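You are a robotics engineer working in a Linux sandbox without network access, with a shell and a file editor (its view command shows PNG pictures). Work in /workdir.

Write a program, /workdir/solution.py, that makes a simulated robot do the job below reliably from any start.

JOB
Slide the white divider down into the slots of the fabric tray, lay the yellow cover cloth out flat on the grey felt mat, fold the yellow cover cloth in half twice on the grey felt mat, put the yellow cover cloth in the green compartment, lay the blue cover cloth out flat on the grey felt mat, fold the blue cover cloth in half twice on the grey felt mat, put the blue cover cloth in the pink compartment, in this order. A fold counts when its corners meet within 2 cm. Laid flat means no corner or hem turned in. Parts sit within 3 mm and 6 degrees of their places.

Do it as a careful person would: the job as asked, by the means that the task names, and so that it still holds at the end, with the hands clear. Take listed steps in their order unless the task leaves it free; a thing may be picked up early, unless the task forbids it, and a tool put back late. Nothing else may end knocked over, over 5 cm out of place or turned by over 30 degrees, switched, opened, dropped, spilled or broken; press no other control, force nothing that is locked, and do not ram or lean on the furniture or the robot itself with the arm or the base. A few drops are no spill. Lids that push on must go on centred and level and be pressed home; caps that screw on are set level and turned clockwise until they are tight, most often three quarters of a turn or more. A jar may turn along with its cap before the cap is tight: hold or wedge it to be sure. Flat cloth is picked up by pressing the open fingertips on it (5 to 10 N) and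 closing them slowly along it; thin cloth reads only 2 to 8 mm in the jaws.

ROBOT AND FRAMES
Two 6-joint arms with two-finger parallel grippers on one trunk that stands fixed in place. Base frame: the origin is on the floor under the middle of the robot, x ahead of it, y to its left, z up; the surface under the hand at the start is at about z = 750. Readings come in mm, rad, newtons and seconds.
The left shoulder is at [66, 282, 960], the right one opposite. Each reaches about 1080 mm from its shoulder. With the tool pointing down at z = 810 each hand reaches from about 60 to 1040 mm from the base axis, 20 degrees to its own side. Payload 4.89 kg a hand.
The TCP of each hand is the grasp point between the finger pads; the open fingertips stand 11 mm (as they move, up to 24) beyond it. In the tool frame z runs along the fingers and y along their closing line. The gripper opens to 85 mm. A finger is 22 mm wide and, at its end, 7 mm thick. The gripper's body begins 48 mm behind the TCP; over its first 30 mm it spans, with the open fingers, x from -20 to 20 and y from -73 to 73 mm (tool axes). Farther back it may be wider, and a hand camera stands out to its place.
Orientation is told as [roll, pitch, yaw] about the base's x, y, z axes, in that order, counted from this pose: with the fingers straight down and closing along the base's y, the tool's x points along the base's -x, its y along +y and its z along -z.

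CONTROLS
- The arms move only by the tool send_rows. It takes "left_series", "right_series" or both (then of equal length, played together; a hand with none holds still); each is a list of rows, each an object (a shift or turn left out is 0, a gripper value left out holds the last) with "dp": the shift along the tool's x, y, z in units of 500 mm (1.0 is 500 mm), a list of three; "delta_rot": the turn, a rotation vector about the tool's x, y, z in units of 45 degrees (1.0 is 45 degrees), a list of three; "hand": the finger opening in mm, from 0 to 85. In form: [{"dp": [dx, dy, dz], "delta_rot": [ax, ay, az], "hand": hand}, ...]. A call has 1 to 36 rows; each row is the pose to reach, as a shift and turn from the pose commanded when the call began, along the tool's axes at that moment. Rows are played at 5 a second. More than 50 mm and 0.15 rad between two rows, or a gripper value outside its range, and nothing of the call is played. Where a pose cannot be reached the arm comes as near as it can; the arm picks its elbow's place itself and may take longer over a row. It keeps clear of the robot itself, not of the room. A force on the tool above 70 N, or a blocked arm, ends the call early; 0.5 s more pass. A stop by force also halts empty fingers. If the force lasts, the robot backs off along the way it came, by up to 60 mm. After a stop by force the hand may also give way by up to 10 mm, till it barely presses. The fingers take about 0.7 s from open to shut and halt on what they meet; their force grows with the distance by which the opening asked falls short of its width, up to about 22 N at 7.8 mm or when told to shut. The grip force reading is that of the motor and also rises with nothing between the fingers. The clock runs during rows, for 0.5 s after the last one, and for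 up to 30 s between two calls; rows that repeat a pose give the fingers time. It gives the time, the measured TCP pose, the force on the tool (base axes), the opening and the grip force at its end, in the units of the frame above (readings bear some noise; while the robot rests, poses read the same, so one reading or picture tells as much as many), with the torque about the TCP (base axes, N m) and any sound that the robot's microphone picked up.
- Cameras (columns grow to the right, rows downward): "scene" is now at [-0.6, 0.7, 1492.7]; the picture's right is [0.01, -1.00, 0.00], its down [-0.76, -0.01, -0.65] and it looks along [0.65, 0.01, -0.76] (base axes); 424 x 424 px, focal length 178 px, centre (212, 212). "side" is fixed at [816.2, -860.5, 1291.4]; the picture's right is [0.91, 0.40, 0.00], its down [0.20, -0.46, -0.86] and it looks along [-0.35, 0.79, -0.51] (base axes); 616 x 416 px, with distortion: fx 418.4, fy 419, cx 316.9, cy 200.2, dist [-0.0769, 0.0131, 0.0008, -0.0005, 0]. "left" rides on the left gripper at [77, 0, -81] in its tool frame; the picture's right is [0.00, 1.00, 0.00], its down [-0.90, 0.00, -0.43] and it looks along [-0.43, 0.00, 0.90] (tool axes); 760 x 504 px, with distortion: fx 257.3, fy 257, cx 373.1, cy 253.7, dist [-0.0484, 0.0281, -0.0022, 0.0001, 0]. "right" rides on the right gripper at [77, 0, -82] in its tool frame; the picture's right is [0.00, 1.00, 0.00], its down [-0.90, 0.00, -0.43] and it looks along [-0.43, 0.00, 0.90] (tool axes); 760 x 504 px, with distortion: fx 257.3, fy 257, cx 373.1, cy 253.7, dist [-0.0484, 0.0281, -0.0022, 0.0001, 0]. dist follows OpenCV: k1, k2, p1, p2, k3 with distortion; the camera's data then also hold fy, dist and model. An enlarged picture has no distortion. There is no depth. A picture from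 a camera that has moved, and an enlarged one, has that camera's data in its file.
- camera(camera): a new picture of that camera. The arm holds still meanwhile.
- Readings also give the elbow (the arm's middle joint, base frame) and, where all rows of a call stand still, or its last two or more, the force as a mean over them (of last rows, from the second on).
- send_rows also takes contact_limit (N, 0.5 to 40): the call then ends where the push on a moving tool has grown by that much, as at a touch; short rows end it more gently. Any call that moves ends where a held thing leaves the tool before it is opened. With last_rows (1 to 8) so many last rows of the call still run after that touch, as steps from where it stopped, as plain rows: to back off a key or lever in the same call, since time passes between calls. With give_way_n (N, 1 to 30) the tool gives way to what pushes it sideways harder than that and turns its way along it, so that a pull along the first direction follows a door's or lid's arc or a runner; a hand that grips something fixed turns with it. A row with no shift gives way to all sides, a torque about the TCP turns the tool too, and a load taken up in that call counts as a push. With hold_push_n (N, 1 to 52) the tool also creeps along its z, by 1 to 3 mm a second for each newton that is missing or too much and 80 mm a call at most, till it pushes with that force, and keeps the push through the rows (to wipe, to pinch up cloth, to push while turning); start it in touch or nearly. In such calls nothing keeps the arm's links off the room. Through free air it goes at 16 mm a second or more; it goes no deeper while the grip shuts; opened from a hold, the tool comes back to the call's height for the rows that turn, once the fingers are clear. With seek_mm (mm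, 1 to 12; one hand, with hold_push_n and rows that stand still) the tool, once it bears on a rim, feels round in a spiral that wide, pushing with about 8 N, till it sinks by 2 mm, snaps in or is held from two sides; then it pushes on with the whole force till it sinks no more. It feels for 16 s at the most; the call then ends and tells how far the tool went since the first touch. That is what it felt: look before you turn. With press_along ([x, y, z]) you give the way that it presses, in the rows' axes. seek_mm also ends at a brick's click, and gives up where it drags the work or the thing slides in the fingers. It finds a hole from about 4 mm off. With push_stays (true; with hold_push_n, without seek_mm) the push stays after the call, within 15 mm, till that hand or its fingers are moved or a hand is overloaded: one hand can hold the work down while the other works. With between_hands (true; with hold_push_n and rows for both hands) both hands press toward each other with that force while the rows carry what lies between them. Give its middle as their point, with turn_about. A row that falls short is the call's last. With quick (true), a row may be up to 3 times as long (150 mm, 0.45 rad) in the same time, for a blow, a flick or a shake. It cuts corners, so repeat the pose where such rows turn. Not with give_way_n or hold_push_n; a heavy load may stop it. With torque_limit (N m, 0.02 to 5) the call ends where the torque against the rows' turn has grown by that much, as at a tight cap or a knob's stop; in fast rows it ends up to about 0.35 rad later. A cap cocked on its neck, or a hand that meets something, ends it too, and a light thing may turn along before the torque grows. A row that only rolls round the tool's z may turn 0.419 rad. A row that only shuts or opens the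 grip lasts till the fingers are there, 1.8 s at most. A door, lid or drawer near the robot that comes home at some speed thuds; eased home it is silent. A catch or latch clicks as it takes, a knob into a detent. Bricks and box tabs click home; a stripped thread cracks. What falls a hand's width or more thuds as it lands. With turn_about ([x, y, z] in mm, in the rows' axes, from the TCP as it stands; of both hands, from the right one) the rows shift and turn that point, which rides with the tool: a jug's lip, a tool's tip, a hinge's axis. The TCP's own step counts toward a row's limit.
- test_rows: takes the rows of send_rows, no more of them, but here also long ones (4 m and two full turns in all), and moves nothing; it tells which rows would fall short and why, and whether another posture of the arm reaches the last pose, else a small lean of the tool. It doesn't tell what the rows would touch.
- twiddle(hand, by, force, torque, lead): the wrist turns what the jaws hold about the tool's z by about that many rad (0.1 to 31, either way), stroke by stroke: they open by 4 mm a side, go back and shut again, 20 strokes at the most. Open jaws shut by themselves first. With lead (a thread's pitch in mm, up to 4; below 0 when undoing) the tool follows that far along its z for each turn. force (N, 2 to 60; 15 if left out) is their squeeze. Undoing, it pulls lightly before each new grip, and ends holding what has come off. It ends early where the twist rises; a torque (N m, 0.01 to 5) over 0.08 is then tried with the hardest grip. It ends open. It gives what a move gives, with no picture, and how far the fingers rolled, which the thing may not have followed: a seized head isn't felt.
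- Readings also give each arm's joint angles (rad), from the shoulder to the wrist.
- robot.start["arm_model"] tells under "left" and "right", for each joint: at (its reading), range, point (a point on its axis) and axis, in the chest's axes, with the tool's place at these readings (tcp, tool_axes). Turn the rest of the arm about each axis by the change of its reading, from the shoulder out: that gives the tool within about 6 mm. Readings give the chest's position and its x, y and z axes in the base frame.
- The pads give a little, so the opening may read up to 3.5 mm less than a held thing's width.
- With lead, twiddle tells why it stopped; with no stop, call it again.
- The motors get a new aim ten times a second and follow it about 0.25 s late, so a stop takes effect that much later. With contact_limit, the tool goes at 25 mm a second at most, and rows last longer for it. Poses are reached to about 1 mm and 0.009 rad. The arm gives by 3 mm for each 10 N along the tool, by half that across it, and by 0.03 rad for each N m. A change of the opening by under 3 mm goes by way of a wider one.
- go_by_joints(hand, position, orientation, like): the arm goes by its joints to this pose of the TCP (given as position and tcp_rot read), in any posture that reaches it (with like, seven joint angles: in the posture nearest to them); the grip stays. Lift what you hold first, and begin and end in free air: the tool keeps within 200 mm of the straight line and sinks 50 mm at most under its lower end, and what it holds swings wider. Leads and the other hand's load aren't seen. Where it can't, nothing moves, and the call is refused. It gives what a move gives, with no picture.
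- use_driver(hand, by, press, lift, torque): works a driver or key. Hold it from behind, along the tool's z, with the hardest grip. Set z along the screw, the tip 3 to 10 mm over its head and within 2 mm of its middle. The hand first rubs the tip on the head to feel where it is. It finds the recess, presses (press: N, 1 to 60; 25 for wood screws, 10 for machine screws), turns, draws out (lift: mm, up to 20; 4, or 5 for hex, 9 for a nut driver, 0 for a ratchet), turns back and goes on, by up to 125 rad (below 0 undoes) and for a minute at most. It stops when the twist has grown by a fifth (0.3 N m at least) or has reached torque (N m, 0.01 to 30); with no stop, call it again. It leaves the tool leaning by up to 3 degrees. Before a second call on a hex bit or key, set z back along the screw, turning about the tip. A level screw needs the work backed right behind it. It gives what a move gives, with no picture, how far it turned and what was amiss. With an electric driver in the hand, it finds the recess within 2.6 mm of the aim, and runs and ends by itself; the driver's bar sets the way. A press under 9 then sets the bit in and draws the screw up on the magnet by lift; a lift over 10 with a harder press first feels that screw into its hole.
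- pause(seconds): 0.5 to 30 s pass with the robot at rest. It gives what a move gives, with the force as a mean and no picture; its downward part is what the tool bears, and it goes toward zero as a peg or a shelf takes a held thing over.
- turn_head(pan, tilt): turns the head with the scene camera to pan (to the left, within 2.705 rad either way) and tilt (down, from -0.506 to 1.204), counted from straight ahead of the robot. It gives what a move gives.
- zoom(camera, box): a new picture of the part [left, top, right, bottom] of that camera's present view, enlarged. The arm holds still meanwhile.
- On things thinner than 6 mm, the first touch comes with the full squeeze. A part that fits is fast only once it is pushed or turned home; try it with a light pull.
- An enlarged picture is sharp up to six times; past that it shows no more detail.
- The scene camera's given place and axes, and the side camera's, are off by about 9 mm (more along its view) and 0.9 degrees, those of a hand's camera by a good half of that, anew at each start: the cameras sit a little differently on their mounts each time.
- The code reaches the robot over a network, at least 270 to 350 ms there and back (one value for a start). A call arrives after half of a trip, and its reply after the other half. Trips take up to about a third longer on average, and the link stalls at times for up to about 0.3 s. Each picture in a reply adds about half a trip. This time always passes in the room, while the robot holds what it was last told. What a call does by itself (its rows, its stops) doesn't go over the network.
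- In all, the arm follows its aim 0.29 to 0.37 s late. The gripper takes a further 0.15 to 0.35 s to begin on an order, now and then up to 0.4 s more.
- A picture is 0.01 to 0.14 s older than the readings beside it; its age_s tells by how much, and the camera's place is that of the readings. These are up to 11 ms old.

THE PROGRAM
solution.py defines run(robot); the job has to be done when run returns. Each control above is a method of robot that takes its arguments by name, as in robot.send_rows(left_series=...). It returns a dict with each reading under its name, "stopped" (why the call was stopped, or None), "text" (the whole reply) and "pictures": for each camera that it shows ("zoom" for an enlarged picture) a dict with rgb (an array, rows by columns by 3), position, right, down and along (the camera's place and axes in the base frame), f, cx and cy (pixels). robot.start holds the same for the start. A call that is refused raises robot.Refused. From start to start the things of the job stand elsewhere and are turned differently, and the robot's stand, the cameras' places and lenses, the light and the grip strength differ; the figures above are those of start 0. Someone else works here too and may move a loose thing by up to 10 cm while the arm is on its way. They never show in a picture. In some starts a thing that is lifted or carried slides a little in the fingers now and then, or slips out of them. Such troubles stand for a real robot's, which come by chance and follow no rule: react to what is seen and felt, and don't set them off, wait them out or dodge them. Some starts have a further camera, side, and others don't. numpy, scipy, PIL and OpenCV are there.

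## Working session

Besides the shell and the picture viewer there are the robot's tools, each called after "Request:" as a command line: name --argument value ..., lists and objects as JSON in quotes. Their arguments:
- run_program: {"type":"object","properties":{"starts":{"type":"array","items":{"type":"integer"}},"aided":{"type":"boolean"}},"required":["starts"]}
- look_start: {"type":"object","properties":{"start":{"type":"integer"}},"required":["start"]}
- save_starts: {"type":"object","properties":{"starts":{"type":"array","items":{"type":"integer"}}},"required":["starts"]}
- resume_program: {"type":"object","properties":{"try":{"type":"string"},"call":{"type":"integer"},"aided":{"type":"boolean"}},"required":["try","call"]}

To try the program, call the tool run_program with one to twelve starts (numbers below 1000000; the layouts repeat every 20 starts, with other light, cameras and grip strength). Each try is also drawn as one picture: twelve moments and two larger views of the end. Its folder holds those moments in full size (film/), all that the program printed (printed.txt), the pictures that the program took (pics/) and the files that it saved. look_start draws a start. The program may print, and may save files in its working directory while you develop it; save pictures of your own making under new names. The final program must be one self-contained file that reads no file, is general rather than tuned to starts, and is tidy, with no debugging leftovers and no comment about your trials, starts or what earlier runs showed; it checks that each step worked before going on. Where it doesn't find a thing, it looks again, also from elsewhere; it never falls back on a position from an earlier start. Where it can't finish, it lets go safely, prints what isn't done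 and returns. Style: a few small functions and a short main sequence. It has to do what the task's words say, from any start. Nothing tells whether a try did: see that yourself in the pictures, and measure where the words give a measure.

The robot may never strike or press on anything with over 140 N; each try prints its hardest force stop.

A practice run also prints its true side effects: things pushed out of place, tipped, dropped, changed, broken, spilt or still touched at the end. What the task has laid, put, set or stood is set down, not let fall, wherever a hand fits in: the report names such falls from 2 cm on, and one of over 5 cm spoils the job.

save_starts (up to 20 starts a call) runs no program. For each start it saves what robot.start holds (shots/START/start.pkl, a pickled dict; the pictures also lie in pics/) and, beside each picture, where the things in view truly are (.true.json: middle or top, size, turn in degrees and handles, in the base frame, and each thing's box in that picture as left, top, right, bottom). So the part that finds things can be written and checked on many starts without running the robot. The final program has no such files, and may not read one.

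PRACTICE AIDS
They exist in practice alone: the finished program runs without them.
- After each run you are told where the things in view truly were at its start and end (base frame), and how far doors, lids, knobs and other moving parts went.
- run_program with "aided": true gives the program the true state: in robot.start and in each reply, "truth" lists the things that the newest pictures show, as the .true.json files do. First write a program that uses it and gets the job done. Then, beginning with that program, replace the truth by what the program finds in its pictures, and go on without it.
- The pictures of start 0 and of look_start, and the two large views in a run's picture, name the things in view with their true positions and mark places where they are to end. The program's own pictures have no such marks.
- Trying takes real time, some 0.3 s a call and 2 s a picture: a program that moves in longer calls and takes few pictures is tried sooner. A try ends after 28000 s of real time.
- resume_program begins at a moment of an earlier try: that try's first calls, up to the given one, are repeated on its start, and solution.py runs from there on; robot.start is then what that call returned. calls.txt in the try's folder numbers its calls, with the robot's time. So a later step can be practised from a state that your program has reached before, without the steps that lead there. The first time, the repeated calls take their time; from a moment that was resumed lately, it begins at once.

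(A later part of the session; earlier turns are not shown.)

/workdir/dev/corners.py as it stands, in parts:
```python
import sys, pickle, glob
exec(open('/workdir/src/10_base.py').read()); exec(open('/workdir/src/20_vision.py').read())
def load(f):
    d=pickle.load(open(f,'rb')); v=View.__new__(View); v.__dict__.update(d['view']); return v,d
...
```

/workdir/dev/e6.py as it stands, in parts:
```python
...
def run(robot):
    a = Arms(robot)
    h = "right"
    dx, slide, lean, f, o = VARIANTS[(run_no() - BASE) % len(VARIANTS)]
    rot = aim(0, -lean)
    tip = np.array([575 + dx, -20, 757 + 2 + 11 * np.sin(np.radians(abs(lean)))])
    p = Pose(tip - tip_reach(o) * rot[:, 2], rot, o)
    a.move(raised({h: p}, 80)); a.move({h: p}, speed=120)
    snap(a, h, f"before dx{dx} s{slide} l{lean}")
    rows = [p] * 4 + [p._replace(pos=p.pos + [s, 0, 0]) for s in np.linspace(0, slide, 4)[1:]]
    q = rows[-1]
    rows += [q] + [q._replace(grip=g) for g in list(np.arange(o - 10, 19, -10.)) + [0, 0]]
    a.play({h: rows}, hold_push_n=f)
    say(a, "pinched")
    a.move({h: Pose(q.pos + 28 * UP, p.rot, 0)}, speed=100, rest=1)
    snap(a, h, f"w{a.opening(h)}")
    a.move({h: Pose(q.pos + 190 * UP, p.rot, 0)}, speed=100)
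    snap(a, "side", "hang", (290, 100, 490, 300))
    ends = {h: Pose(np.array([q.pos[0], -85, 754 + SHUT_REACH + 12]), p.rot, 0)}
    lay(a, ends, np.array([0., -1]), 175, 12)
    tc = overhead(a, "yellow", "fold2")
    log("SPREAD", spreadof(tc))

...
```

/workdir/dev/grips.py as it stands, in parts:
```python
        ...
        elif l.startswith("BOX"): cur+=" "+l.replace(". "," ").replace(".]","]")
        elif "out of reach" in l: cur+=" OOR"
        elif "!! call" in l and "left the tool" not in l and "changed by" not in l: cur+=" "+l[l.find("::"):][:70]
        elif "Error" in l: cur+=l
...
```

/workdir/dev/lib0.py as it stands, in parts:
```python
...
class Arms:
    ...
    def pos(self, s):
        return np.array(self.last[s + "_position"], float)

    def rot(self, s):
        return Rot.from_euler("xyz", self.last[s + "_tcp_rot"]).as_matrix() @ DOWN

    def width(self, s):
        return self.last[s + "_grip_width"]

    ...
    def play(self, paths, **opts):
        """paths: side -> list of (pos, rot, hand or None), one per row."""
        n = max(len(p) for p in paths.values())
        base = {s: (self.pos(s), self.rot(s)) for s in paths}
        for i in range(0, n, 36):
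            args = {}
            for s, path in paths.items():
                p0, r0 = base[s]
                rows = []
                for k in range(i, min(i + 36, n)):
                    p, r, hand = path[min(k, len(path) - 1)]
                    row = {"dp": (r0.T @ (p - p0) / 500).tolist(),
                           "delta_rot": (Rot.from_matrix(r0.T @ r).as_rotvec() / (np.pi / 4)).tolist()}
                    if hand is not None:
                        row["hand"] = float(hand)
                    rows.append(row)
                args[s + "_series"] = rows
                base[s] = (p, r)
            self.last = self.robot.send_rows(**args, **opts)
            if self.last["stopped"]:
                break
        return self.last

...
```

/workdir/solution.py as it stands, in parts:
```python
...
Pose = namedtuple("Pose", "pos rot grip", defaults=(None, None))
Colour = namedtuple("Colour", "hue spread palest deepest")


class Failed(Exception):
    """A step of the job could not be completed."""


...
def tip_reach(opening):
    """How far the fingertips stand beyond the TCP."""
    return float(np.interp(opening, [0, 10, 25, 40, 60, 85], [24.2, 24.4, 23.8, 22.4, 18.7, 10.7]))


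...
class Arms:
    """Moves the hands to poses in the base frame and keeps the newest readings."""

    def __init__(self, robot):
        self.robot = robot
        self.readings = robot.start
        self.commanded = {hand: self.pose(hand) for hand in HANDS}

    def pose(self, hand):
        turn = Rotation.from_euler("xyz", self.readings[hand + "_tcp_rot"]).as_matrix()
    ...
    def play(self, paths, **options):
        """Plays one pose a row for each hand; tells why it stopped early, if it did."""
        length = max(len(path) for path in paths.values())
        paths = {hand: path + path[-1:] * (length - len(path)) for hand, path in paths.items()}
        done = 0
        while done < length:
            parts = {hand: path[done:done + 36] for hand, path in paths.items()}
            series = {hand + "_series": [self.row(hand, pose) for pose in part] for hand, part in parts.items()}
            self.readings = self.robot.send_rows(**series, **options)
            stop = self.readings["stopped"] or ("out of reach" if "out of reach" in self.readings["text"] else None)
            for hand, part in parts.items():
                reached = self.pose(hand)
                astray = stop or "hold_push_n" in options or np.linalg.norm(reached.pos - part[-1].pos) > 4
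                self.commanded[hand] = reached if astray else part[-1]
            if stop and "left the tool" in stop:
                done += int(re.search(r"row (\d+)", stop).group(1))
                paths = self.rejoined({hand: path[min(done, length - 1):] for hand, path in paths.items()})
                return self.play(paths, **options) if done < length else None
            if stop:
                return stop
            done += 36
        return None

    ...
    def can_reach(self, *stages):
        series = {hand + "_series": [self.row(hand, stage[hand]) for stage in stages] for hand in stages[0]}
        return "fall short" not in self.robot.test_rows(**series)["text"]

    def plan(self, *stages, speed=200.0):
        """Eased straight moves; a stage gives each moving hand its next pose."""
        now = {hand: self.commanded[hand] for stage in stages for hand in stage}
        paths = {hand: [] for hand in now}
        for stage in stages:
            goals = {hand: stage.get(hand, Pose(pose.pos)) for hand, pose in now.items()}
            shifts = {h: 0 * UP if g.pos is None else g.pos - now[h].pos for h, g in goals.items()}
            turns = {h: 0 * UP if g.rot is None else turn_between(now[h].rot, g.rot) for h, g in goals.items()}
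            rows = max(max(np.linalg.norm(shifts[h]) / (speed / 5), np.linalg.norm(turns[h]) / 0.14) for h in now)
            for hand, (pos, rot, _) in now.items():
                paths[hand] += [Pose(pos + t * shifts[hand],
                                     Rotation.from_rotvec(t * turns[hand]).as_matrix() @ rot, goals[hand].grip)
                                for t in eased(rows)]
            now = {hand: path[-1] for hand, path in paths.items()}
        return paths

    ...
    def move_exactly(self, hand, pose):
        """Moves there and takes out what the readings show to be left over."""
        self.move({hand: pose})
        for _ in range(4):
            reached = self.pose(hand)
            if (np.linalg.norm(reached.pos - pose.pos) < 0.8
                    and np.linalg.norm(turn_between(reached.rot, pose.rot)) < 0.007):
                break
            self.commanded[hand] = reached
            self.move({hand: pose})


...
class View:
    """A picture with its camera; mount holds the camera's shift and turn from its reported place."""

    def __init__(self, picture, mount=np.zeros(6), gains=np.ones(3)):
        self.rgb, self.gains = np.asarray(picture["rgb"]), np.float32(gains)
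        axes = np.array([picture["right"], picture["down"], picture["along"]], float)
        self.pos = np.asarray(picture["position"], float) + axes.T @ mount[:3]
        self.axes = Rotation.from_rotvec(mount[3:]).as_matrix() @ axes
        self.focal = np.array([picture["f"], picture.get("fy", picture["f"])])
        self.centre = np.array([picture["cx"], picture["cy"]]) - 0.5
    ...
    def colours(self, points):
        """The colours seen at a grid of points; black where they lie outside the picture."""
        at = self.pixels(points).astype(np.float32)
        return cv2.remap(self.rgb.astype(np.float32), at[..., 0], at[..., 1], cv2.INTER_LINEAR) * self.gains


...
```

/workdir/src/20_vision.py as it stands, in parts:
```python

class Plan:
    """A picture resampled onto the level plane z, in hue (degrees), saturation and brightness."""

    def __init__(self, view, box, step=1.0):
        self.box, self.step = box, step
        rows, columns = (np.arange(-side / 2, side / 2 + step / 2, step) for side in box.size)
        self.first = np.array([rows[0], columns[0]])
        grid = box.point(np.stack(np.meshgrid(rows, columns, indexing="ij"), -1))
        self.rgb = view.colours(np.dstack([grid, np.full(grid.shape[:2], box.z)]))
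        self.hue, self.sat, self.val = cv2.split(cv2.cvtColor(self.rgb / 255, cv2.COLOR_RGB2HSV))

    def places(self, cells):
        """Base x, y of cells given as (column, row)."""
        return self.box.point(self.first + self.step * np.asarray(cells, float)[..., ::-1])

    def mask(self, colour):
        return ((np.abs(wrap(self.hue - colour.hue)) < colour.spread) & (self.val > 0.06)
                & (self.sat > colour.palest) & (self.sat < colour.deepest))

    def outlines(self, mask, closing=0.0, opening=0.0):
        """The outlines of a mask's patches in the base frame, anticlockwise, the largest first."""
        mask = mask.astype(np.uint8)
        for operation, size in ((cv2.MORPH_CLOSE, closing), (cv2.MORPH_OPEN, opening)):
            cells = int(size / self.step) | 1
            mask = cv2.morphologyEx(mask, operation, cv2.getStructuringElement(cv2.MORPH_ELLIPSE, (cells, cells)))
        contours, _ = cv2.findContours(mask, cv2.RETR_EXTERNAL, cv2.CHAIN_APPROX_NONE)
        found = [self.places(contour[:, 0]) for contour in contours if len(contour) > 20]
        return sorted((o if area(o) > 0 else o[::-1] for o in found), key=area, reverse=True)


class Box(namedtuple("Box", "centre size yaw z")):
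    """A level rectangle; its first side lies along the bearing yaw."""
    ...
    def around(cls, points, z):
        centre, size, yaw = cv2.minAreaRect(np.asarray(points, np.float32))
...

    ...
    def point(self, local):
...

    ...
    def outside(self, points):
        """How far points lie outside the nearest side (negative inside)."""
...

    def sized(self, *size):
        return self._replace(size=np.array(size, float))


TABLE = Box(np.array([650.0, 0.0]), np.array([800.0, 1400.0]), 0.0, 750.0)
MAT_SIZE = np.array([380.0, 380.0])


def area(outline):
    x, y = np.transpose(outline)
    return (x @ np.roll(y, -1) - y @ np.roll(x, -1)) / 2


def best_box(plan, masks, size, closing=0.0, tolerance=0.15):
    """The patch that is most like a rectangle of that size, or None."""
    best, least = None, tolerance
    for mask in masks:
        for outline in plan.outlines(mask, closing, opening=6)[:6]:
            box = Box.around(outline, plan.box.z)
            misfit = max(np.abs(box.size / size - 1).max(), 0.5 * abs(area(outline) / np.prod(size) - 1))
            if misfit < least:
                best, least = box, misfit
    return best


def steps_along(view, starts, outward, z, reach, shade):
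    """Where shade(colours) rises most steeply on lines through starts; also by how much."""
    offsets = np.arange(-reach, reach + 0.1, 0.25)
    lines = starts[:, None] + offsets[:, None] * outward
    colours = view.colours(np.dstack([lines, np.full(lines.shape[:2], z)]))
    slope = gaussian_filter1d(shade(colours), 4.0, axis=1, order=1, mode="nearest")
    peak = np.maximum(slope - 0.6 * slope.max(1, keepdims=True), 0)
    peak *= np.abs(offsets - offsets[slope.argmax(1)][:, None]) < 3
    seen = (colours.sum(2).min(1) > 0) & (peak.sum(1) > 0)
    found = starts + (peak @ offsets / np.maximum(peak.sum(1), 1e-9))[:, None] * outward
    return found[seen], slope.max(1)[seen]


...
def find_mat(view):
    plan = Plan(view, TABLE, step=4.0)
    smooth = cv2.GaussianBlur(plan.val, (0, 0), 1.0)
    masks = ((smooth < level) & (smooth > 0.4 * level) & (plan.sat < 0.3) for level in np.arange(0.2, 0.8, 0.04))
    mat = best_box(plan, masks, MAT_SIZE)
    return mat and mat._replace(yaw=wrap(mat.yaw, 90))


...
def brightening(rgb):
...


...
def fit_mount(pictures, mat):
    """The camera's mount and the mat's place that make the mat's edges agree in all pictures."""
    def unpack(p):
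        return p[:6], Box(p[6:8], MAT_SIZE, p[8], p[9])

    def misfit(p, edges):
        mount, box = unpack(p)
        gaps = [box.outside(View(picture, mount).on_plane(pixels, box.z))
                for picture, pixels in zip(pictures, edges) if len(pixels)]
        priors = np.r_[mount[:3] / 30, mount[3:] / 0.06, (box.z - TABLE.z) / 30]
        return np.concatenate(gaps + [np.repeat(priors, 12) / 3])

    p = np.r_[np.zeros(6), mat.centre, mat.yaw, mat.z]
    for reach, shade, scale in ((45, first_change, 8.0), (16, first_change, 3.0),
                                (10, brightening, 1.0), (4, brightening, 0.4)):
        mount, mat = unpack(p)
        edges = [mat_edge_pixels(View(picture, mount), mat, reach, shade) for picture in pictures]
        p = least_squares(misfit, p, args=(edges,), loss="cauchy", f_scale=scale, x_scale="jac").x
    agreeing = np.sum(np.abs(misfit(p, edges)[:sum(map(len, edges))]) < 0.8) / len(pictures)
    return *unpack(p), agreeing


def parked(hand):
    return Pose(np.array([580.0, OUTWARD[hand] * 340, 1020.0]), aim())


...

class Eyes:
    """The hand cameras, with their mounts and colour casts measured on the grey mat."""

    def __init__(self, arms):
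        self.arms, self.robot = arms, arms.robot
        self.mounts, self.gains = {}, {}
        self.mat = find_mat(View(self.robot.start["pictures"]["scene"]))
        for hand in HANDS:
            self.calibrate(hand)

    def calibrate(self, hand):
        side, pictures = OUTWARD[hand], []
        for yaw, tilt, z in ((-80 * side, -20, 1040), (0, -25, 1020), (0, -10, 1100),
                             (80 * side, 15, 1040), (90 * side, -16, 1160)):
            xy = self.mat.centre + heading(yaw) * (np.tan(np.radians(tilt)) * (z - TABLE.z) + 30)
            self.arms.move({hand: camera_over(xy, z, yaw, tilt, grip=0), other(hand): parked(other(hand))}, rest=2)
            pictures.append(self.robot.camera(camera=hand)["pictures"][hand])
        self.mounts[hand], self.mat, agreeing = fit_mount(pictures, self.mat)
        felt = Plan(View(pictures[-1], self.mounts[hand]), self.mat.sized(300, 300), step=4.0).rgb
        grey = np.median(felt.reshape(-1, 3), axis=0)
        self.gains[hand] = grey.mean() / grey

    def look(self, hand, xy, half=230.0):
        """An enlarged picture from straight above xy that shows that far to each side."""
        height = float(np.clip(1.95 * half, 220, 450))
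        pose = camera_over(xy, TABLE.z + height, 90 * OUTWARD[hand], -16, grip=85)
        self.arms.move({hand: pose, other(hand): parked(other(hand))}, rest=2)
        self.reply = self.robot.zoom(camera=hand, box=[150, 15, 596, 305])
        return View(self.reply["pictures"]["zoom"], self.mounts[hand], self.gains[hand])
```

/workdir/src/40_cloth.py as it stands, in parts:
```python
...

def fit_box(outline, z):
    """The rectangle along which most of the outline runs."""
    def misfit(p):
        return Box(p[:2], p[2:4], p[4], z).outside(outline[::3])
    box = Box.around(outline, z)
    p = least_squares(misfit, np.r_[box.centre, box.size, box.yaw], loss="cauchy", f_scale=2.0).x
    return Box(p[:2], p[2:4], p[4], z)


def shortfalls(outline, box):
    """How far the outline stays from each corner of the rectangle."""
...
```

View /workdir/dev/m.png

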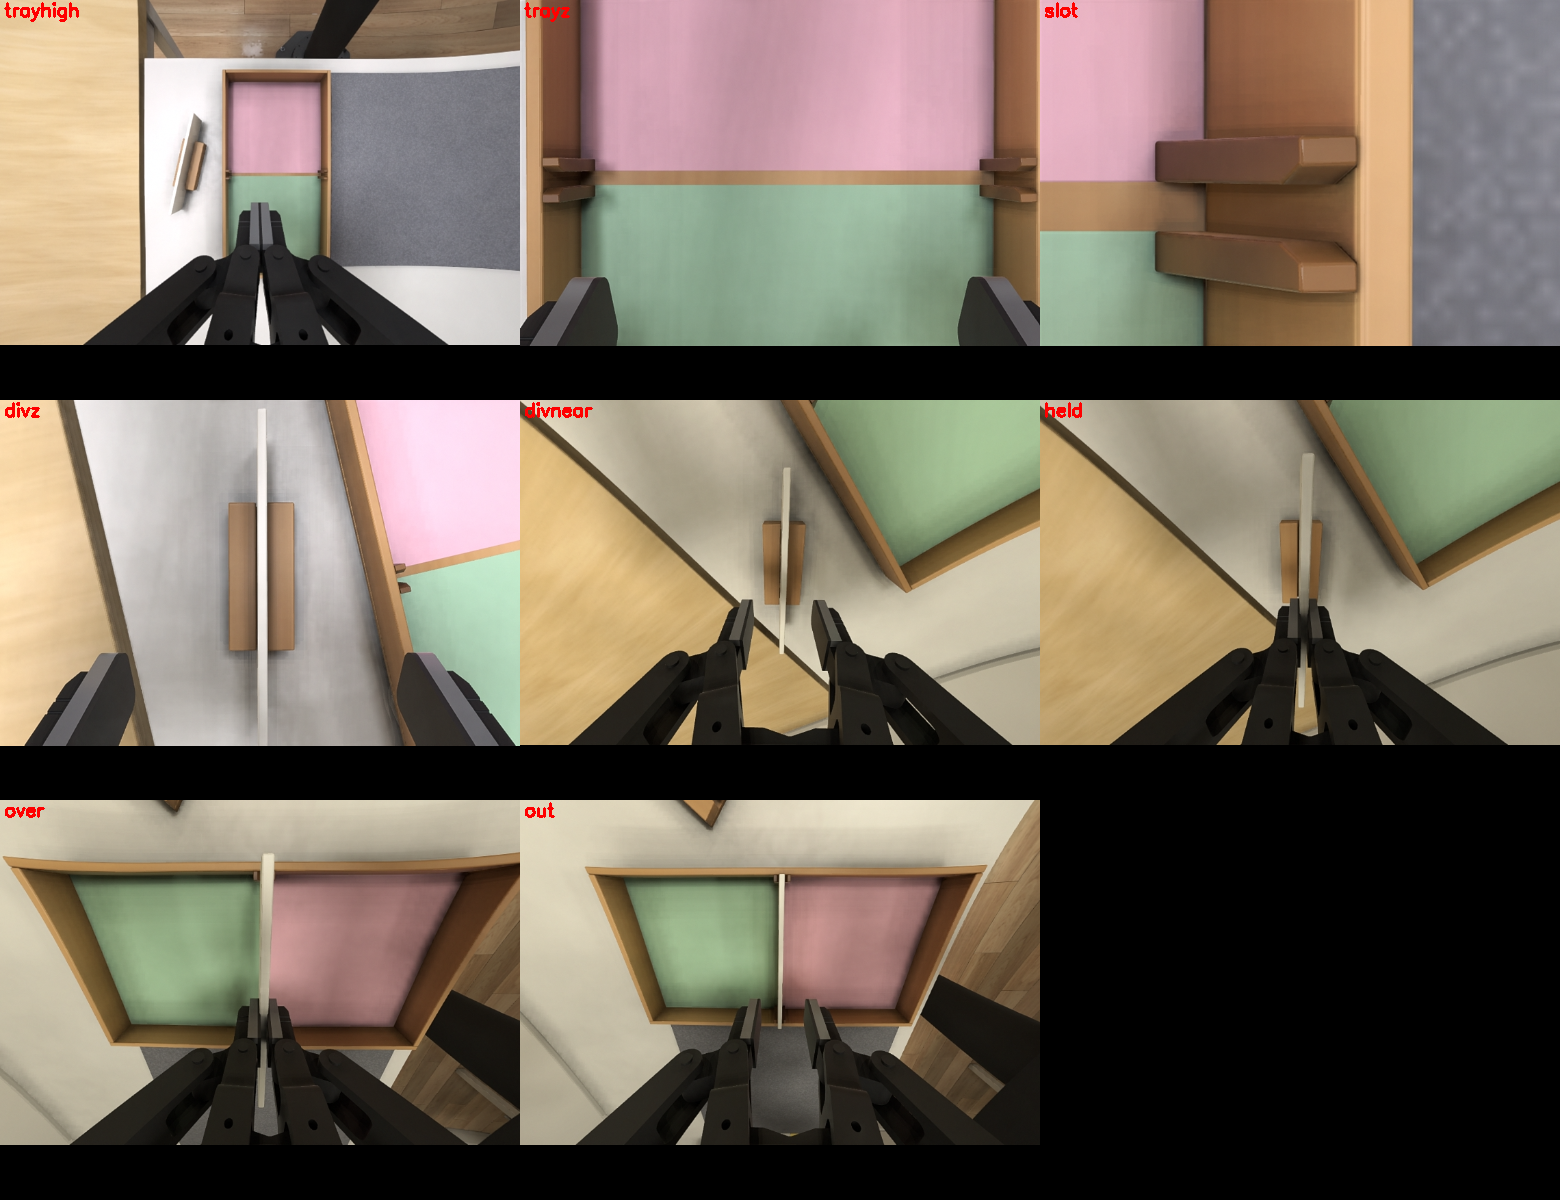

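```bash
cd /workdir && mkdir -p old && cp -r src old/src_a && cat > src/10_base.py <<'EOF'
"""Fit the divider, then flatten, fold and stow the two cover cloths (mm, degrees, newtons)."""
import itertools
import re
from collections import namedtuple

import cv2
import numpy as np
from scipy.ndimage import gaussian_filter1d, minimum_filter1d
from scipy.optimize import least_squares
from scipy.spatial.transform import Rotation

HANDS = ("left", "right")
OUTWARD = {"left": 1.0, "right": -1.0}
FINGERS_DOWN = np.diag([-1.0, 1.0, -1.0])
CAMERA_IN_TOOL = np.array([77.0, 0.0, -82.0])
CAMERA_PITCH = 25.5
YAW_LIMIT = 140.0
UP = np.array([0.0, 0.0, 1.0])


class Failed(Exception):
    """A step of the job could not be completed."""


# ---------------------------------------------------------------- geometry

def xyz(xy, z):
    return np.array([xy[0], xy[1], z], float)


def unit(v):
    return np.asarray(v, float) / np.linalg.norm(v)


def distance(a, b):
    return np.linalg.norm(np.subtract(a, b), axis=-1)


def heading(degrees):
    return np.array([np.cos(np.radians(degrees)), np.sin(np.radians(degrees))])


def bearing(v):
    return np.degrees(np.arctan2(v[1], v[0]))


def across(v):
    return np.array([-v[1], v[0]])


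def wrap(angle, period=360.0, around=0.0):
    return (angle - around + period / 2) % period - period / 2 + around


def aim(yaw=0.0, pitch=0.0):
    """Tool angles; the fingers close along the bearing yaw + 90, the camera stands toward yaw + 180."""
    return np.array([0.0, pitch, yaw])


def tool_axes(angles):
    return Rotation.from_euler("xyz", angles, degrees=True).as_matrix() @ FINGERS_DOWN


class Pose(namedtuple("Pose", "pos angles grip", defaults=(None, None, None))):
    """A place of the TCP, tool angles and finger opening; what is None stays as it is."""

    def shifted(self, by):
        return self._replace(pos=self.pos + by)


def tip_reach(opening):
    """How far the fingertips stand beyond the TCP."""
    return float(np.interp(opening, [0, 10, 25, 40, 60, 85], [24.2, 24.4, 23.8, 22.4, 18.7, 10.7]))


def tips_at(xy, z, angles, opening=0.0):
    """The pose that brings the middle of the fingertips to a point."""
    return Pose(xyz(xy, z) - tip_reach(opening) * tool_axes(angles)[:, 2], angles, opening)


def raised(poses, by):
    return {hand: pose.shifted(by * UP) for hand, pose in poses.items()}


def parked(hand):
    return Pose(np.array([580.0, OUTWARD[hand] * 340, 1020.0]), aim())


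def hand_for(xy):
    return "left" if xy[1] > 0 else "right"


def other(hand):
    return HANDS[hand == "left"]


def eased(rows):
    """Shares of a move after each row, starting and ending slowly; no step exceeds 1 / rows."""
    ramp = int(min(3, rows / 2))
    count = max(1, int(np.ceil(rows)) + ramp)
    steps = np.minimum(np.minimum(np.arange(1, count + 1), np.arange(count, 0, -1)), ramp + 1)
    return np.cumsum(steps) / steps.sum()


# ---------------------------------------------------------------- arms

class Arms:
    """Moves the hands to poses in the base frame and keeps the newest readings."""

    def __init__(self, robot):
        self.robot = robot
        self.readings = robot.start
        self.commanded = {hand: self.pose(hand) for hand in HANDS}

    def pose(self, hand):
        return Pose(np.array(self.readings[hand + "_position"], float), np.degrees(self.readings[hand + "_tcp_rot"]))

    def opening(self, hand):
        return self.readings[hand + "_grip_width"]

    def holds(self, hand):
        return 0.5 < self.opening(hand) < 16

    def wait(self, seconds):
        self.readings = self.robot.pause(seconds=seconds)

    def row(self, hand, pose):
        now = self.commanded[hand]
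        axes = tool_axes(now.angles)
        turn = Rotation.from_matrix(axes.T @ tool_axes(pose.angles)).as_rotvec()
        row = {"dp": (axes.T @ (pose.pos - now.pos) / 500).tolist(), "delta_rot": (turn / (np.pi / 4)).tolist()}
        return row if pose.grip is None else {**row, "hand": float(pose.grip)}

    def play(self, paths, **options):
        """Plays one pose a row for each hand; tells why it stopped early, if it did."""
        length = max(len(path) for path in paths.values())
        paths = {hand: path + path[-1:] * (length - len(path)) for hand, path in paths.items()}
        holding = [hand for hand in HANDS if self.holds(hand)]
        for first in range(0, length, 36):
            parts = {hand: path[first:first + 36] for hand, path in paths.items()}
            series = {hand + "_series": [self.row(hand, pose) for pose in part] for hand, part in parts.items()}
            self.readings = self.robot.send_rows(**series, **options)
            stop = self.readings["stopped"] or ("out of reach" if "out of reach" in self.readings["text"] else None)
            for hand, part in parts.items():
                reached = self.pose(hand)
                astray = stop or "hold_push_n" in options or distance(reached.pos, part[-1].pos) > 4
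                self.commanded[hand] = reached if astray else part[-1]
            if stop and "left the tool" in stop and all(map(self.holds, holding)):
                row = re.search(r"row (\d+)", stop)
                return self.play_on(paths, min(first + (int(row.group(1)) if row else 36), length - 1), options)
            if stop:
                return stop
        return None

    def play_on(self, paths, row, options):
        """Leads from where the hands are into the paths at that row, and plays the rest."""
        lead = self.plan({hand: path[row] for hand, path in paths.items()})
        return self.play({hand: lead[hand] + path[row + 1:] for hand, path in paths.items()}, **options)

    def can_reach(self, *stages):
        stages = ({hand: parked(hand) for hand in stages[0]},) + stages
        series = {hand + "_series": [self.row(hand, stage[hand]) for stage in stages] for hand in stages[0]}
        return "fall short" not in self.robot.test_rows(**series)["text"]

    def plan(self, *stages, speed=200.0):
        """Eased straight moves; a stage gives each moving hand its next pose."""
        now = {hand: self.commanded[hand] for stage in stages for hand in stage}
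        paths = {hand: [] for hand in now}
        for stage in stages:
            goals = {hand: stage.get(hand, Pose()) for hand in now}
            shifts = {h: 0 * UP if g.pos is None else g.pos - now[h].pos for h, g in goals.items()}
            turns = {h: 0 * UP if g.angles is None else g.angles - now[h].angles for h, g in goals.items()}
            rows = max(max(np.linalg.norm(shifts[h]) / (speed / 5), np.linalg.norm(turns[h]) / 8) for h in now)
            for hand, (pos, angles, _) in now.items():
                paths[hand] += [Pose(pos + t * shifts[hand], angles + t * turns[hand], goals[hand].grip)
                                for t in eased(rows)]
            now = {hand: path[-1] for hand, path in paths.items()}
        return paths

    def move(self, *stages, speed=200.0, rest=0, **options):
        paths = self.plan(*stages, speed=speed)
        return self.play({hand: path + path[-1:] * rest for hand, path in paths.items()}, **options)

    def move_exactly(self, poses):
        """Moves there and takes out what the readings show to be left over."""
        for _ in range(4):
            stop = self.move(poses, speed=150)
            reached = {hand: self.pose(hand) for hand in poses}
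            if stop or all(distance(reached[h].pos, pose.pos) < 0.8 and distance(reached[h].angles, pose.angles) < 0.4
                           for h, pose in poses.items()):
                return stop
            self.commanded.update(reached)
        return None

    def let_go(self, hands, opening=30.0):
        self.move({hand: Pose(grip=opening) for hand in hands}, rest=3)
        self.move({hand: Pose(self.commanded[hand].pos + 80 * UP) for hand in hands}, speed=120)


# ---------------------------------------------------------------- cameras

class View:
    """A picture with its camera; mount holds the camera's shift and turn from its reported place."""

    def __init__(self, picture, mount=np.zeros(6), gains=np.ones(3)):
        self.rgb, self.gains = np.asarray(picture["rgb"]), np.float32(gains)
        axes = np.array([picture["right"], picture["down"], picture["along"]], float)
        self.pos = np.asarray(picture["position"], float) + axes.T @ mount[:3]
        self.axes = Rotation.from_rotvec(mount[3:]).as_matrix() @ axes
        self.focal = np.array([picture["f"], picture.get("fy", picture["f"])])
        self.centre = np.array([picture["cx"], picture["cy"]]) - 0.5
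        self.dist = np.asarray(picture.get("dist", np.zeros(5)), float)

    def pixels(self, points):
        local = (np.asarray(points, float) - self.pos) @ self.axes.T
        depth = np.maximum(local[..., 2], 1e-3)
        x, y = np.clip(local[..., 0] / depth, -3, 3), np.clip(local[..., 1] / depth, -3, 3)
        k1, k2, p1, p2, k3 = self.dist
        r2 = x * x + y * y
        radial = 1 + r2 * (k1 + r2 * (k2 + r2 * k3))
        bent = np.stack([x * radial + 2 * p1 * x * y + p2 * (r2 + 2 * x * x),
                         y * radial + 2 * p2 * x * y + p1 * (r2 + 2 * y * y)], -1)
        return bent * self.focal + self.centre

    def on_plane(self, pixels, z):
        bent = (np.asarray(pixels, float).reshape(-1, 1, 2) - self.centre) / self.focal
        straight = cv2.undistortPoints(bent, np.eye(3), self.dist).reshape(-1, 2)
        rays = np.c_[straight, np.ones(len(straight))] @ self.axes
        return self.pos[:2] + rays[:, :2] * ((z - self.pos[2]) / rays[:, 2:])

    def shows(self, places, z):
        at = self.pixels(np.c_[places, np.full(len(places), z)])
        return bool(np.all((at > 4) & (at < np.array(self.rgb.shape[1::-1]) - 5)))

    def colours(self, points):
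        """The colours seen at a grid of points; black where they lie outside the picture."""
        at = self.pixels(points).astype(np.float32)
        return cv2.remap(self.rgb.astype(np.float32), at[..., 0], at[..., 1], cv2.INTER_LINEAR) * self.gains


def camera_over(xy, z, yaw=0.0, tilt=0.0, grip=None):
    """The tool pose whose camera, at height z over xy, looks down, tilted by that much."""
    angles = aim(yaw, CAMERA_PITCH + tilt)
    return Pose(xyz(xy, z) - tool_axes(angles) @ CAMERA_IN_TOOL, angles, grip)
EOF
python3 - <<'EOF'
s=open('/workdir/src/20_vision.py').read()
s=s.replace('''

class Plan:''','''

Colour = namedtuple("Colour", "hue spread palest deepest")


class Plan:''',1)
s=s[:s.index('def parked(hand):')]
s=s.replace('''def steps_along(''','''def fit_box(outline, z):
    """The rectangle along which most of the outline runs."""
    def misfit(p):
        return Box(p[:2], p[2:4], p[4], z).outside(outline[::3])
    box = Box.around(outline, z)
    p = least_squares(misfit, np.r_[box.centre, box.size, box.yaw], loss="cauchy", f_scale=2.0).x
    return Box(p[:2], p[2:4], p[4], z)


def steps_along(''')
s=s.replace('''    """The patch that is most like a rectangle of that size, or None."""
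    best, least = None, tolerance''','''    """The rectangle round the patch that is most like one of that size, or None."""
    best, least = None, tolerance''')
s=s.replace('''                best, least = box, misfit
    return best
''','''                best, least = outline, misfit
    return None if best is None else fit_box(best, plan.box.z)
''')
s=s.replace('''    def sized(self, *size):
        return self._replace(size=np.array(size, float))
''','''    def sized(self, *size):
        return self._replace(size=np.array(size, float))

    def facing(self, yaw):
        """The same rectangle, with that side first which lies nearest to the bearing."""
        quarters = round((yaw - self.yaw) / 90)
        return self._replace(yaw=self.yaw + 90 * quarters, size=np.roll(self.size, quarters))


def square(centre, side, z):
    return Box(np.asarray(centre, float), np.array([side, side], float), 0.0, z)
''')
s=s.replace("mat and mat._replace(yaw=wrap(mat.yaw, 90))","mat and mat.facing(0)")
s+='''class Eyes:
    """The hand cameras, with their mounts and colour casts measured on the grey mat."""

    def __init__(self, arms):
        self.arms, self.robot = arms, arms.robot
        self.mounts = {hand: np.zeros(6) for hand in HANDS}
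        self.gains = {hand: np.ones(3) for hand in HANDS}
        self.mat = find_mat(View(self.robot.start["pictures"]["scene"])) or self.search(find_mat, "grey mat")
        for hand in HANDS:
            self.calibrate(hand)

    def picture_from(self, hand, pose):
        self.arms.move({hand: pose, other(hand): parked(other(hand))}, rest=2)
        return self.robot.camera(camera=hand)["pictures"][hand]

    def calibrate(self, hand):
        side, pictures = OUTWARD[hand], []
        for yaw, tilt, z in ((-80 * side, -20, 1040), (0, -25, 1020), (0, -10, 1100),
                             (80 * side, 15, 1040), (90 * side, -16, 1160)):
            xy = self.mat.centre + heading(yaw) * (np.tan(np.radians(tilt)) * (z - TABLE.z) + 30)
            pictures.append(self.picture_from(hand, camera_over(xy, z, yaw, tilt, grip=0)))
        self.mounts[hand], self.mat = fit_mount(pictures, self.mat)
        felt = Plan(View(pictures[-1], self.mounts[hand]), self.mat.sized(300, 300), step=4.0).rgb
        grey = np.median(felt.reshape(-1, 3), axis=0)
        self.gains[hand] = grey.mean() / grey

    def zoom(self, hand, box):
        picture = self.robot.zoom(camera=hand, box=box)["pictures"]["zoom"]
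        return View(picture, self.mounts[hand], self.gains[hand])

    def look(self, xy, half=230.0):
        """An enlarged picture from straight above xy that shows that far to each side."""
        hand = hand_for(np.subtract(xy, [0, 40]))
        height = float(np.clip(1.95 * half, 220, 450))
        pose = camera_over(xy, TABLE.z + height, 90 * OUTWARD[hand], -16, grip=85)
        self.arms.move({hand: pose, other(hand): parked(other(hand))}, rest=2)
        return self.zoom(hand, [150, 15, 596, 305])

    def search(self, finder, name, near=(0.0, 0.0)):
        """What the finder makes of wide pictures of the table, taken from one place after another."""
        lookouts = sorted((TABLE.centre + [0, y] for y in (-300, 300, -1, -470, 450)),
                          key=lambda xy: abs(xy[1] - near[1]) + 1000 * (abs(xy[1]) != 300))
        for xy, z in itertools.product(lookouts, [1150]):
            hand = hand_for(xy)
            picture = self.picture_from(hand, camera_over(xy, z, 90 * OUTWARD[hand], -10, grip=85))
            found = finder(View(picture, self.mounts[hand], self.gains[hand]))
            if found is not None:
                return found
        raise Failed(f"the {name} was not found")
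'''
s=s.replace('''    agreeing = np.sum(np.abs(misfit(p, edges)[:sum(map(len, edges))]) < 0.8) / len(pictures)
    return *unpack(p), agreeing
''','''    return unpack(p)
''')
s=s.replace("        for xy, z in itertools.product(lookouts, [1150]):","        for xy in lookouts:").replace("camera_over(xy, z, 90 * OUTWARD[hand], -10, grip=85)","camera_over(xy, 1150, 90 * OUTWARD[hand], -10, grip=85)")
open('/workdir/src/20_vision.py','w').write(s)
EOF
cat > src/30_divider.py <<'EOF'


# ---------------------------------------------------------------- the tray and the divider

FLOOR_COLOURS = {"green": Colour(125, 45, 0.07, 0.6), "pink": Colour(338, 27, 0.07, 0.6)}
WOOD = Colour(29, 13, 0.27, 0.8)
FLOOR_SIZE = np.array([176.0, 174.0])
FLOOR_Z = TABLE.z + 7
TRAY_SIZE = (364.0, 188.0)
RIM_Z = TABLE.z + 40
STAND_SIZE = np.array([90.0, 40.0])
STAND_Z = TABLE.z + 20
DIVIDER_LENGTH = 174.0
DIVIDER_TOP = TABLE.z + 52
DIVIDER_GRIP_Z = DIVIDER_TOP + 4

Tray = namedtuple("Tray", "box floors")


def tray_in(view, region=TABLE, step=2.0, tolerance=0.25):
    plan = Plan(view, region._replace(z=FLOOR_Z), step)
    floors = {name: best_box(plan, [plan.mask(colour)], FLOOR_SIZE, 5, tolerance)
              for name, colour in FLOOR_COLOURS.items()}
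    if None in floors.values():
        return None
    green, pink = floors["green"].centre, floors["pink"].centre
    return Tray(Box((green + pink) / 2, np.array(TRAY_SIZE), bearing(green - pink), FLOOR_Z), floors)


def find_tray(eyes):
    """The tray with its two floors, measured from straight above."""
    centre = eyes.search(tray_in, "tray").box.centre
    for half in (130, 150, 180, 130):
        tray = tray_in(eyes.look(centre, half), square(centre, 480, FLOOR_Z), 0.7, 0.06)
        if tray and distance(tray.box.centre, centre) < 25:
            return tray
        centre = (tray or eyes.search(tray_in, "tray", centre)).box.centre
    raise Failed("the tray could not be measured")


def stand_in(view, region=TABLE, step=2.0, tolerance=0.5):
    plan = Plan(view, region._replace(z=STAND_Z), step)
    return best_box(plan, [plan.mask(WOOD)], STAND_SIZE, 13, tolerance)


def find_stand(eyes, near):
    """The stand in which the divider waits, measured from straight above."""
    centre = eyes.search(stand_in, "divider's stand", near).centre
    for _ in range(5):
        view = eyes.look(centre, 110)
        stand = stand_in(view, square(centre, 300, STAND_Z), 0.5)
        if stand and distance(stand.centre, centre) < 6 and distance(stand.size, STAND_SIZE) < 6:
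            return stand
        centre = (stand or eyes.search(stand_in, "divider's stand", near)).centre
    raise Failed("the divider's stand could not be measured")


def take_divider(arms, eyes, hand, near):
    for _ in range(4):
        stand = find_stand(eyes, near)
        grasp = Pose(xyz(stand.centre, DIVIDER_GRIP_Z), aim(wrap(stand.yaw, 180)), 40)
        arms.move_exactly({hand: grasp.shifted(35 * UP)})
        if not arms.move({hand: grasp}, speed=25, contact_limit=5):
            arms.move({hand: Pose(grip=0)}, rest=3)
            arms.move({hand: Pose(grasp.pos + 50 * UP)}, speed=80)
            if arms.holds(hand):
                return
        arms.let_go([hand], 40)
    raise Failed("the divider could not be picked up")


def held_offset(arms, eyes, hand, slot):
    """How far the held divider's middle is from the fingers, seen by its end against the dark mat."""
    end_way = -heading(slot.angles[2])
    spot = eyes.mat.point(np.clip(eyes.mat.local(slot.pos[:2]), -MAT_SIZE / 2 + 30, MAT_SIZE / 2 - 30))
    arms.move({hand: Pose(xyz(spot - end_way * DIVIDER_LENGTH / 2, slot.pos[2] + 50), slot.angles)}, speed=150, rest=2)
    view, tcp = eyes.zoom(hand, [273, 40, 473, 240]), arms.pose(hand).pos
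    starts = tcp[:2] + end_way * DIVIDER_LENGTH / 2 + np.outer([-0.8, 0, 0.8], across(end_way))
    ends, drops = steps_along(view, starts, end_way, tcp[2] + DIVIDER_TOP - DIVIDER_GRIP_Z, 22,
                              lambda rgb: -brightening(rgb))
    if not arms.holds(hand) or not len(ends) or np.median(drops) < 0.008:
        raise Failed("the divider is no longer in the hand")
    return end_way * np.median((ends - starts.mean(0)) @ end_way)


def slide_in(arms, hand, slot):
    """Lowers the divider at the slot, then round about it, until it goes all the way down."""
    along = heading(slot.angles[2])
    for lengthwise, sideways in ((0, 0), (2, 0), (-2, 0), (0, 2.5), (0, -2.5), (4, 0), (-4, 0)):
        pose = slot.shifted(xyz(lengthwise * along + sideways * across(along), 0))
        arms.move_exactly({hand: pose.shifted(42 * UP)})
        arms.move({hand: pose.shifted(-4 * UP)}, speed=20, contact_limit=5)
        if arms.pose(hand).pos[2] < slot.pos[2] + 15:
            return True
        arms.move({hand: Pose(xyz(arms.commanded[hand].pos, slot.pos[2] + 46))}, speed=50)
    return False


def divider_is_home(arms, hand, slot):
    """Feels for the divider's top edge with the shut fingertips."""
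    top = tips_at(slot.pos[:2], DIVIDER_TOP, slot.angles)
    arms.move({hand: top.shifted(35 * UP)}, rest=2)
    arms.move({hand: top.shifted(10 * UP)}, speed=60)
    touched = arms.move({hand: top.shifted(-6 * UP)}, speed=12, contact_limit=5)
    height = arms.pose(hand).pos[2] - top.pos[2]
    arms.move({hand: top.shifted(70 * UP)})
    return bool(touched) and abs(height) < 3


def fit_divider(arms, eyes):
    tray = find_tray(eyes).box
    hand = hand_for(tray.centre)
    take_divider(arms, eyes, hand, tray.centre)
    yaw = wrap(tray.yaw + 90, 180, bearing(tray.centre - eyes.mat.centre))
    slot = Pose(xyz(tray.centre, DIVIDER_GRIP_Z), aim(yaw))
    for _ in range(3):
        if slide_in(arms, hand, slot.shifted(-xyz(held_offset(arms, eyes, hand, slot), 0))):
            arms.let_go([hand])
            if divider_is_home(arms, hand, slot):
                return
            break
    raise Failed("the divider did not go down into the slots")
EOF
cat > dev/t_tray.py <<'EOF'
import glob
for f in sorted(glob.glob('src/[123]*.py')): exec(open(f).read())
import pickle,time
np.set_printoptions(linewidth=200,suppress=True,precision=2)
def truth(t,n): return next(x for x in t if x['name'].startswith(n))
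for k in (2,4,8,11,14,16):
    d=pickle.load(open(f'runs/006_start{k}/data.pkl','rb'))
    s=pickle.load(open(f'shots/{k}/start.pkl','rb')); mat=find_mat(View(s['pictures']['scene']))
    m,mat=fit_mount([d[f'right{i}']['pic'] for i in range(5)],mat)
    felt=Plan(View(d['right0']['pic'],m),mat.sized(300,300),4.).rgb; g=np.median(felt.reshape(-1,3),0); g=g.mean()/g
    V=lambda n: View(d[n]['pic'],m,g)
    t=tray_in(V('trayhigh')); st=stand_in(V('trayhigh'))
    tr=truth(d['div']['truth'],'white')
    print(k,'tray',t and (t.box.centre,round(t.box.yaw,2),[f.size for f in t.floors.values()]),'stand',st and (st.centre-tr['centre'][:2],st.size))
    t=tray_in(V('tray'),square((633,-315),480,757),0.7)
    st=stand_in(V('divz'),square(tr['centre'][:2],300,770),0.5)
    print('   tray',t and (t.box.centre,round(t.box.yaw,2),[f.size for f in t.floors.values()]),'stand',st and (st.centre-tr['centre'][:2],st.size,round(st.yaw-tr['yaw'],2)))
EOF
python3 dev/t_tray.py
```

```text
2 tray (array([ 629.47, -314.94]), np.float64(-0.02), [array([173.22, 155.88]), array([173.8 , 169.95])]) stand (array([0.59, 3.58]), array([89.3 , 41.46]))
   tray (array([ 632.88, -314.68]), np.float64(0.01), [array([172.2 , 171.39]), array([174.26, 170.82])]) stand (array([ 0.1 , -0.43]), array([88.98, 39.44]), np.float64(0.08))
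4 tray None stand (array([ 2.13, 11.59]), array([91.49, 26.51]))
   tray (array([ 629.04, -315.37]), np.float64(0.04), [array([173.3 , 154.19]), array([174.03, 170.52])]) stand (array([ 0.65, -0.38]), array([89.58, 39.44]), np.float64(-0.04))
8 tray (array([ 627.68, -314.75]), np.float64(-0.17), [array([173.53, 147.27]), array([172.98, 168.62])]) stand (array([-2.25,  2.85]), array([92.74, 39.24]))
   tray (array([ 633.18, -314.84]), np.float64(-0.21), [array([173.38, 171.69]), array([174.15, 171.05])]) stand (array([ 0.35, -0.32]), array([89.7 , 39.54]), np.float64(-0.4))
11 tray None stand (array([330.12,   2.91]), array([65.49, 21.66]))
   tray (array([ 623.28, -314.4 ]), np.float64(-0.23), [array([170.12, 131.5 ]), array([173.25, 169.94])]) stand (array([0.76, 0.92]), array([89.27, 39.41]), np.float64(-0.33))
14 tray (array([ 626.38, -315.36]), np.float64(-0.36), [array([171.74, 143.26]), array([173.19, 169.52])]) stand (array([252.87, -41.01]), array([57.6 , 33.98]))
   tray (array([ 632.27, -315.44]), np.float64(-0.31), [array([172.76, 170.47]), array([174.12, 170.72])]) stand (array([ 0.16, -0.83]), array([88.93, 39.41]), np.float64(-0.03))
16 tray (array([ 626.22, -315.42]), np.float64(-0.23), [array([171.8 , 142.86]), array([173.83, 169.96])]) stand (array([-0.55, 12.91]), array([89.66, 21.76]))
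   tray (array([ 632.11, -315.34]), np.float64(-0.15), [array([173.26, 170.41]), array([173.99, 170.57])]) stand (array([-0.59, -0.72]), array([88.79, 39.47]), np.float64(-0.25))
```

```bash
cd /workdir && cat >> dev/t_tray.py <<'EOF'
    pl=Plan(V('tray'),Box(np.array([633.,-315]),np.array([400.,240]),0,757),1.0)
    p2=Plan(V('trayhigh'),Box(np.array([633.,-400]),np.array([400.,400]),0,770),1.0)
    im=np.clip(pl.rgb,0,255).astype(np.uint8); mk=np.dstack([pl.mask(FLOOR_COLOURS['pink']),pl.mask(FLOOR_COLOURS['green']),pl.mask(WOOD)]).astype(np.uint8)*255
    w=np.clip(p2.rgb,0,255).astype(np.uint8); w[p2.mask(WOOD)]=(255,0,0)
    globals().setdefault('ims',[]).append(np.hstack([im,mk,w[:,:280]])[...,::-1])
cv2.imwrite('dev/m.png',np.vstack([np.hstack(ims[i:i+2]) for i in (0,2,4)]))
EOF
python3 dev/t_tray.py >/dev/null
```

```text
(no output)
```

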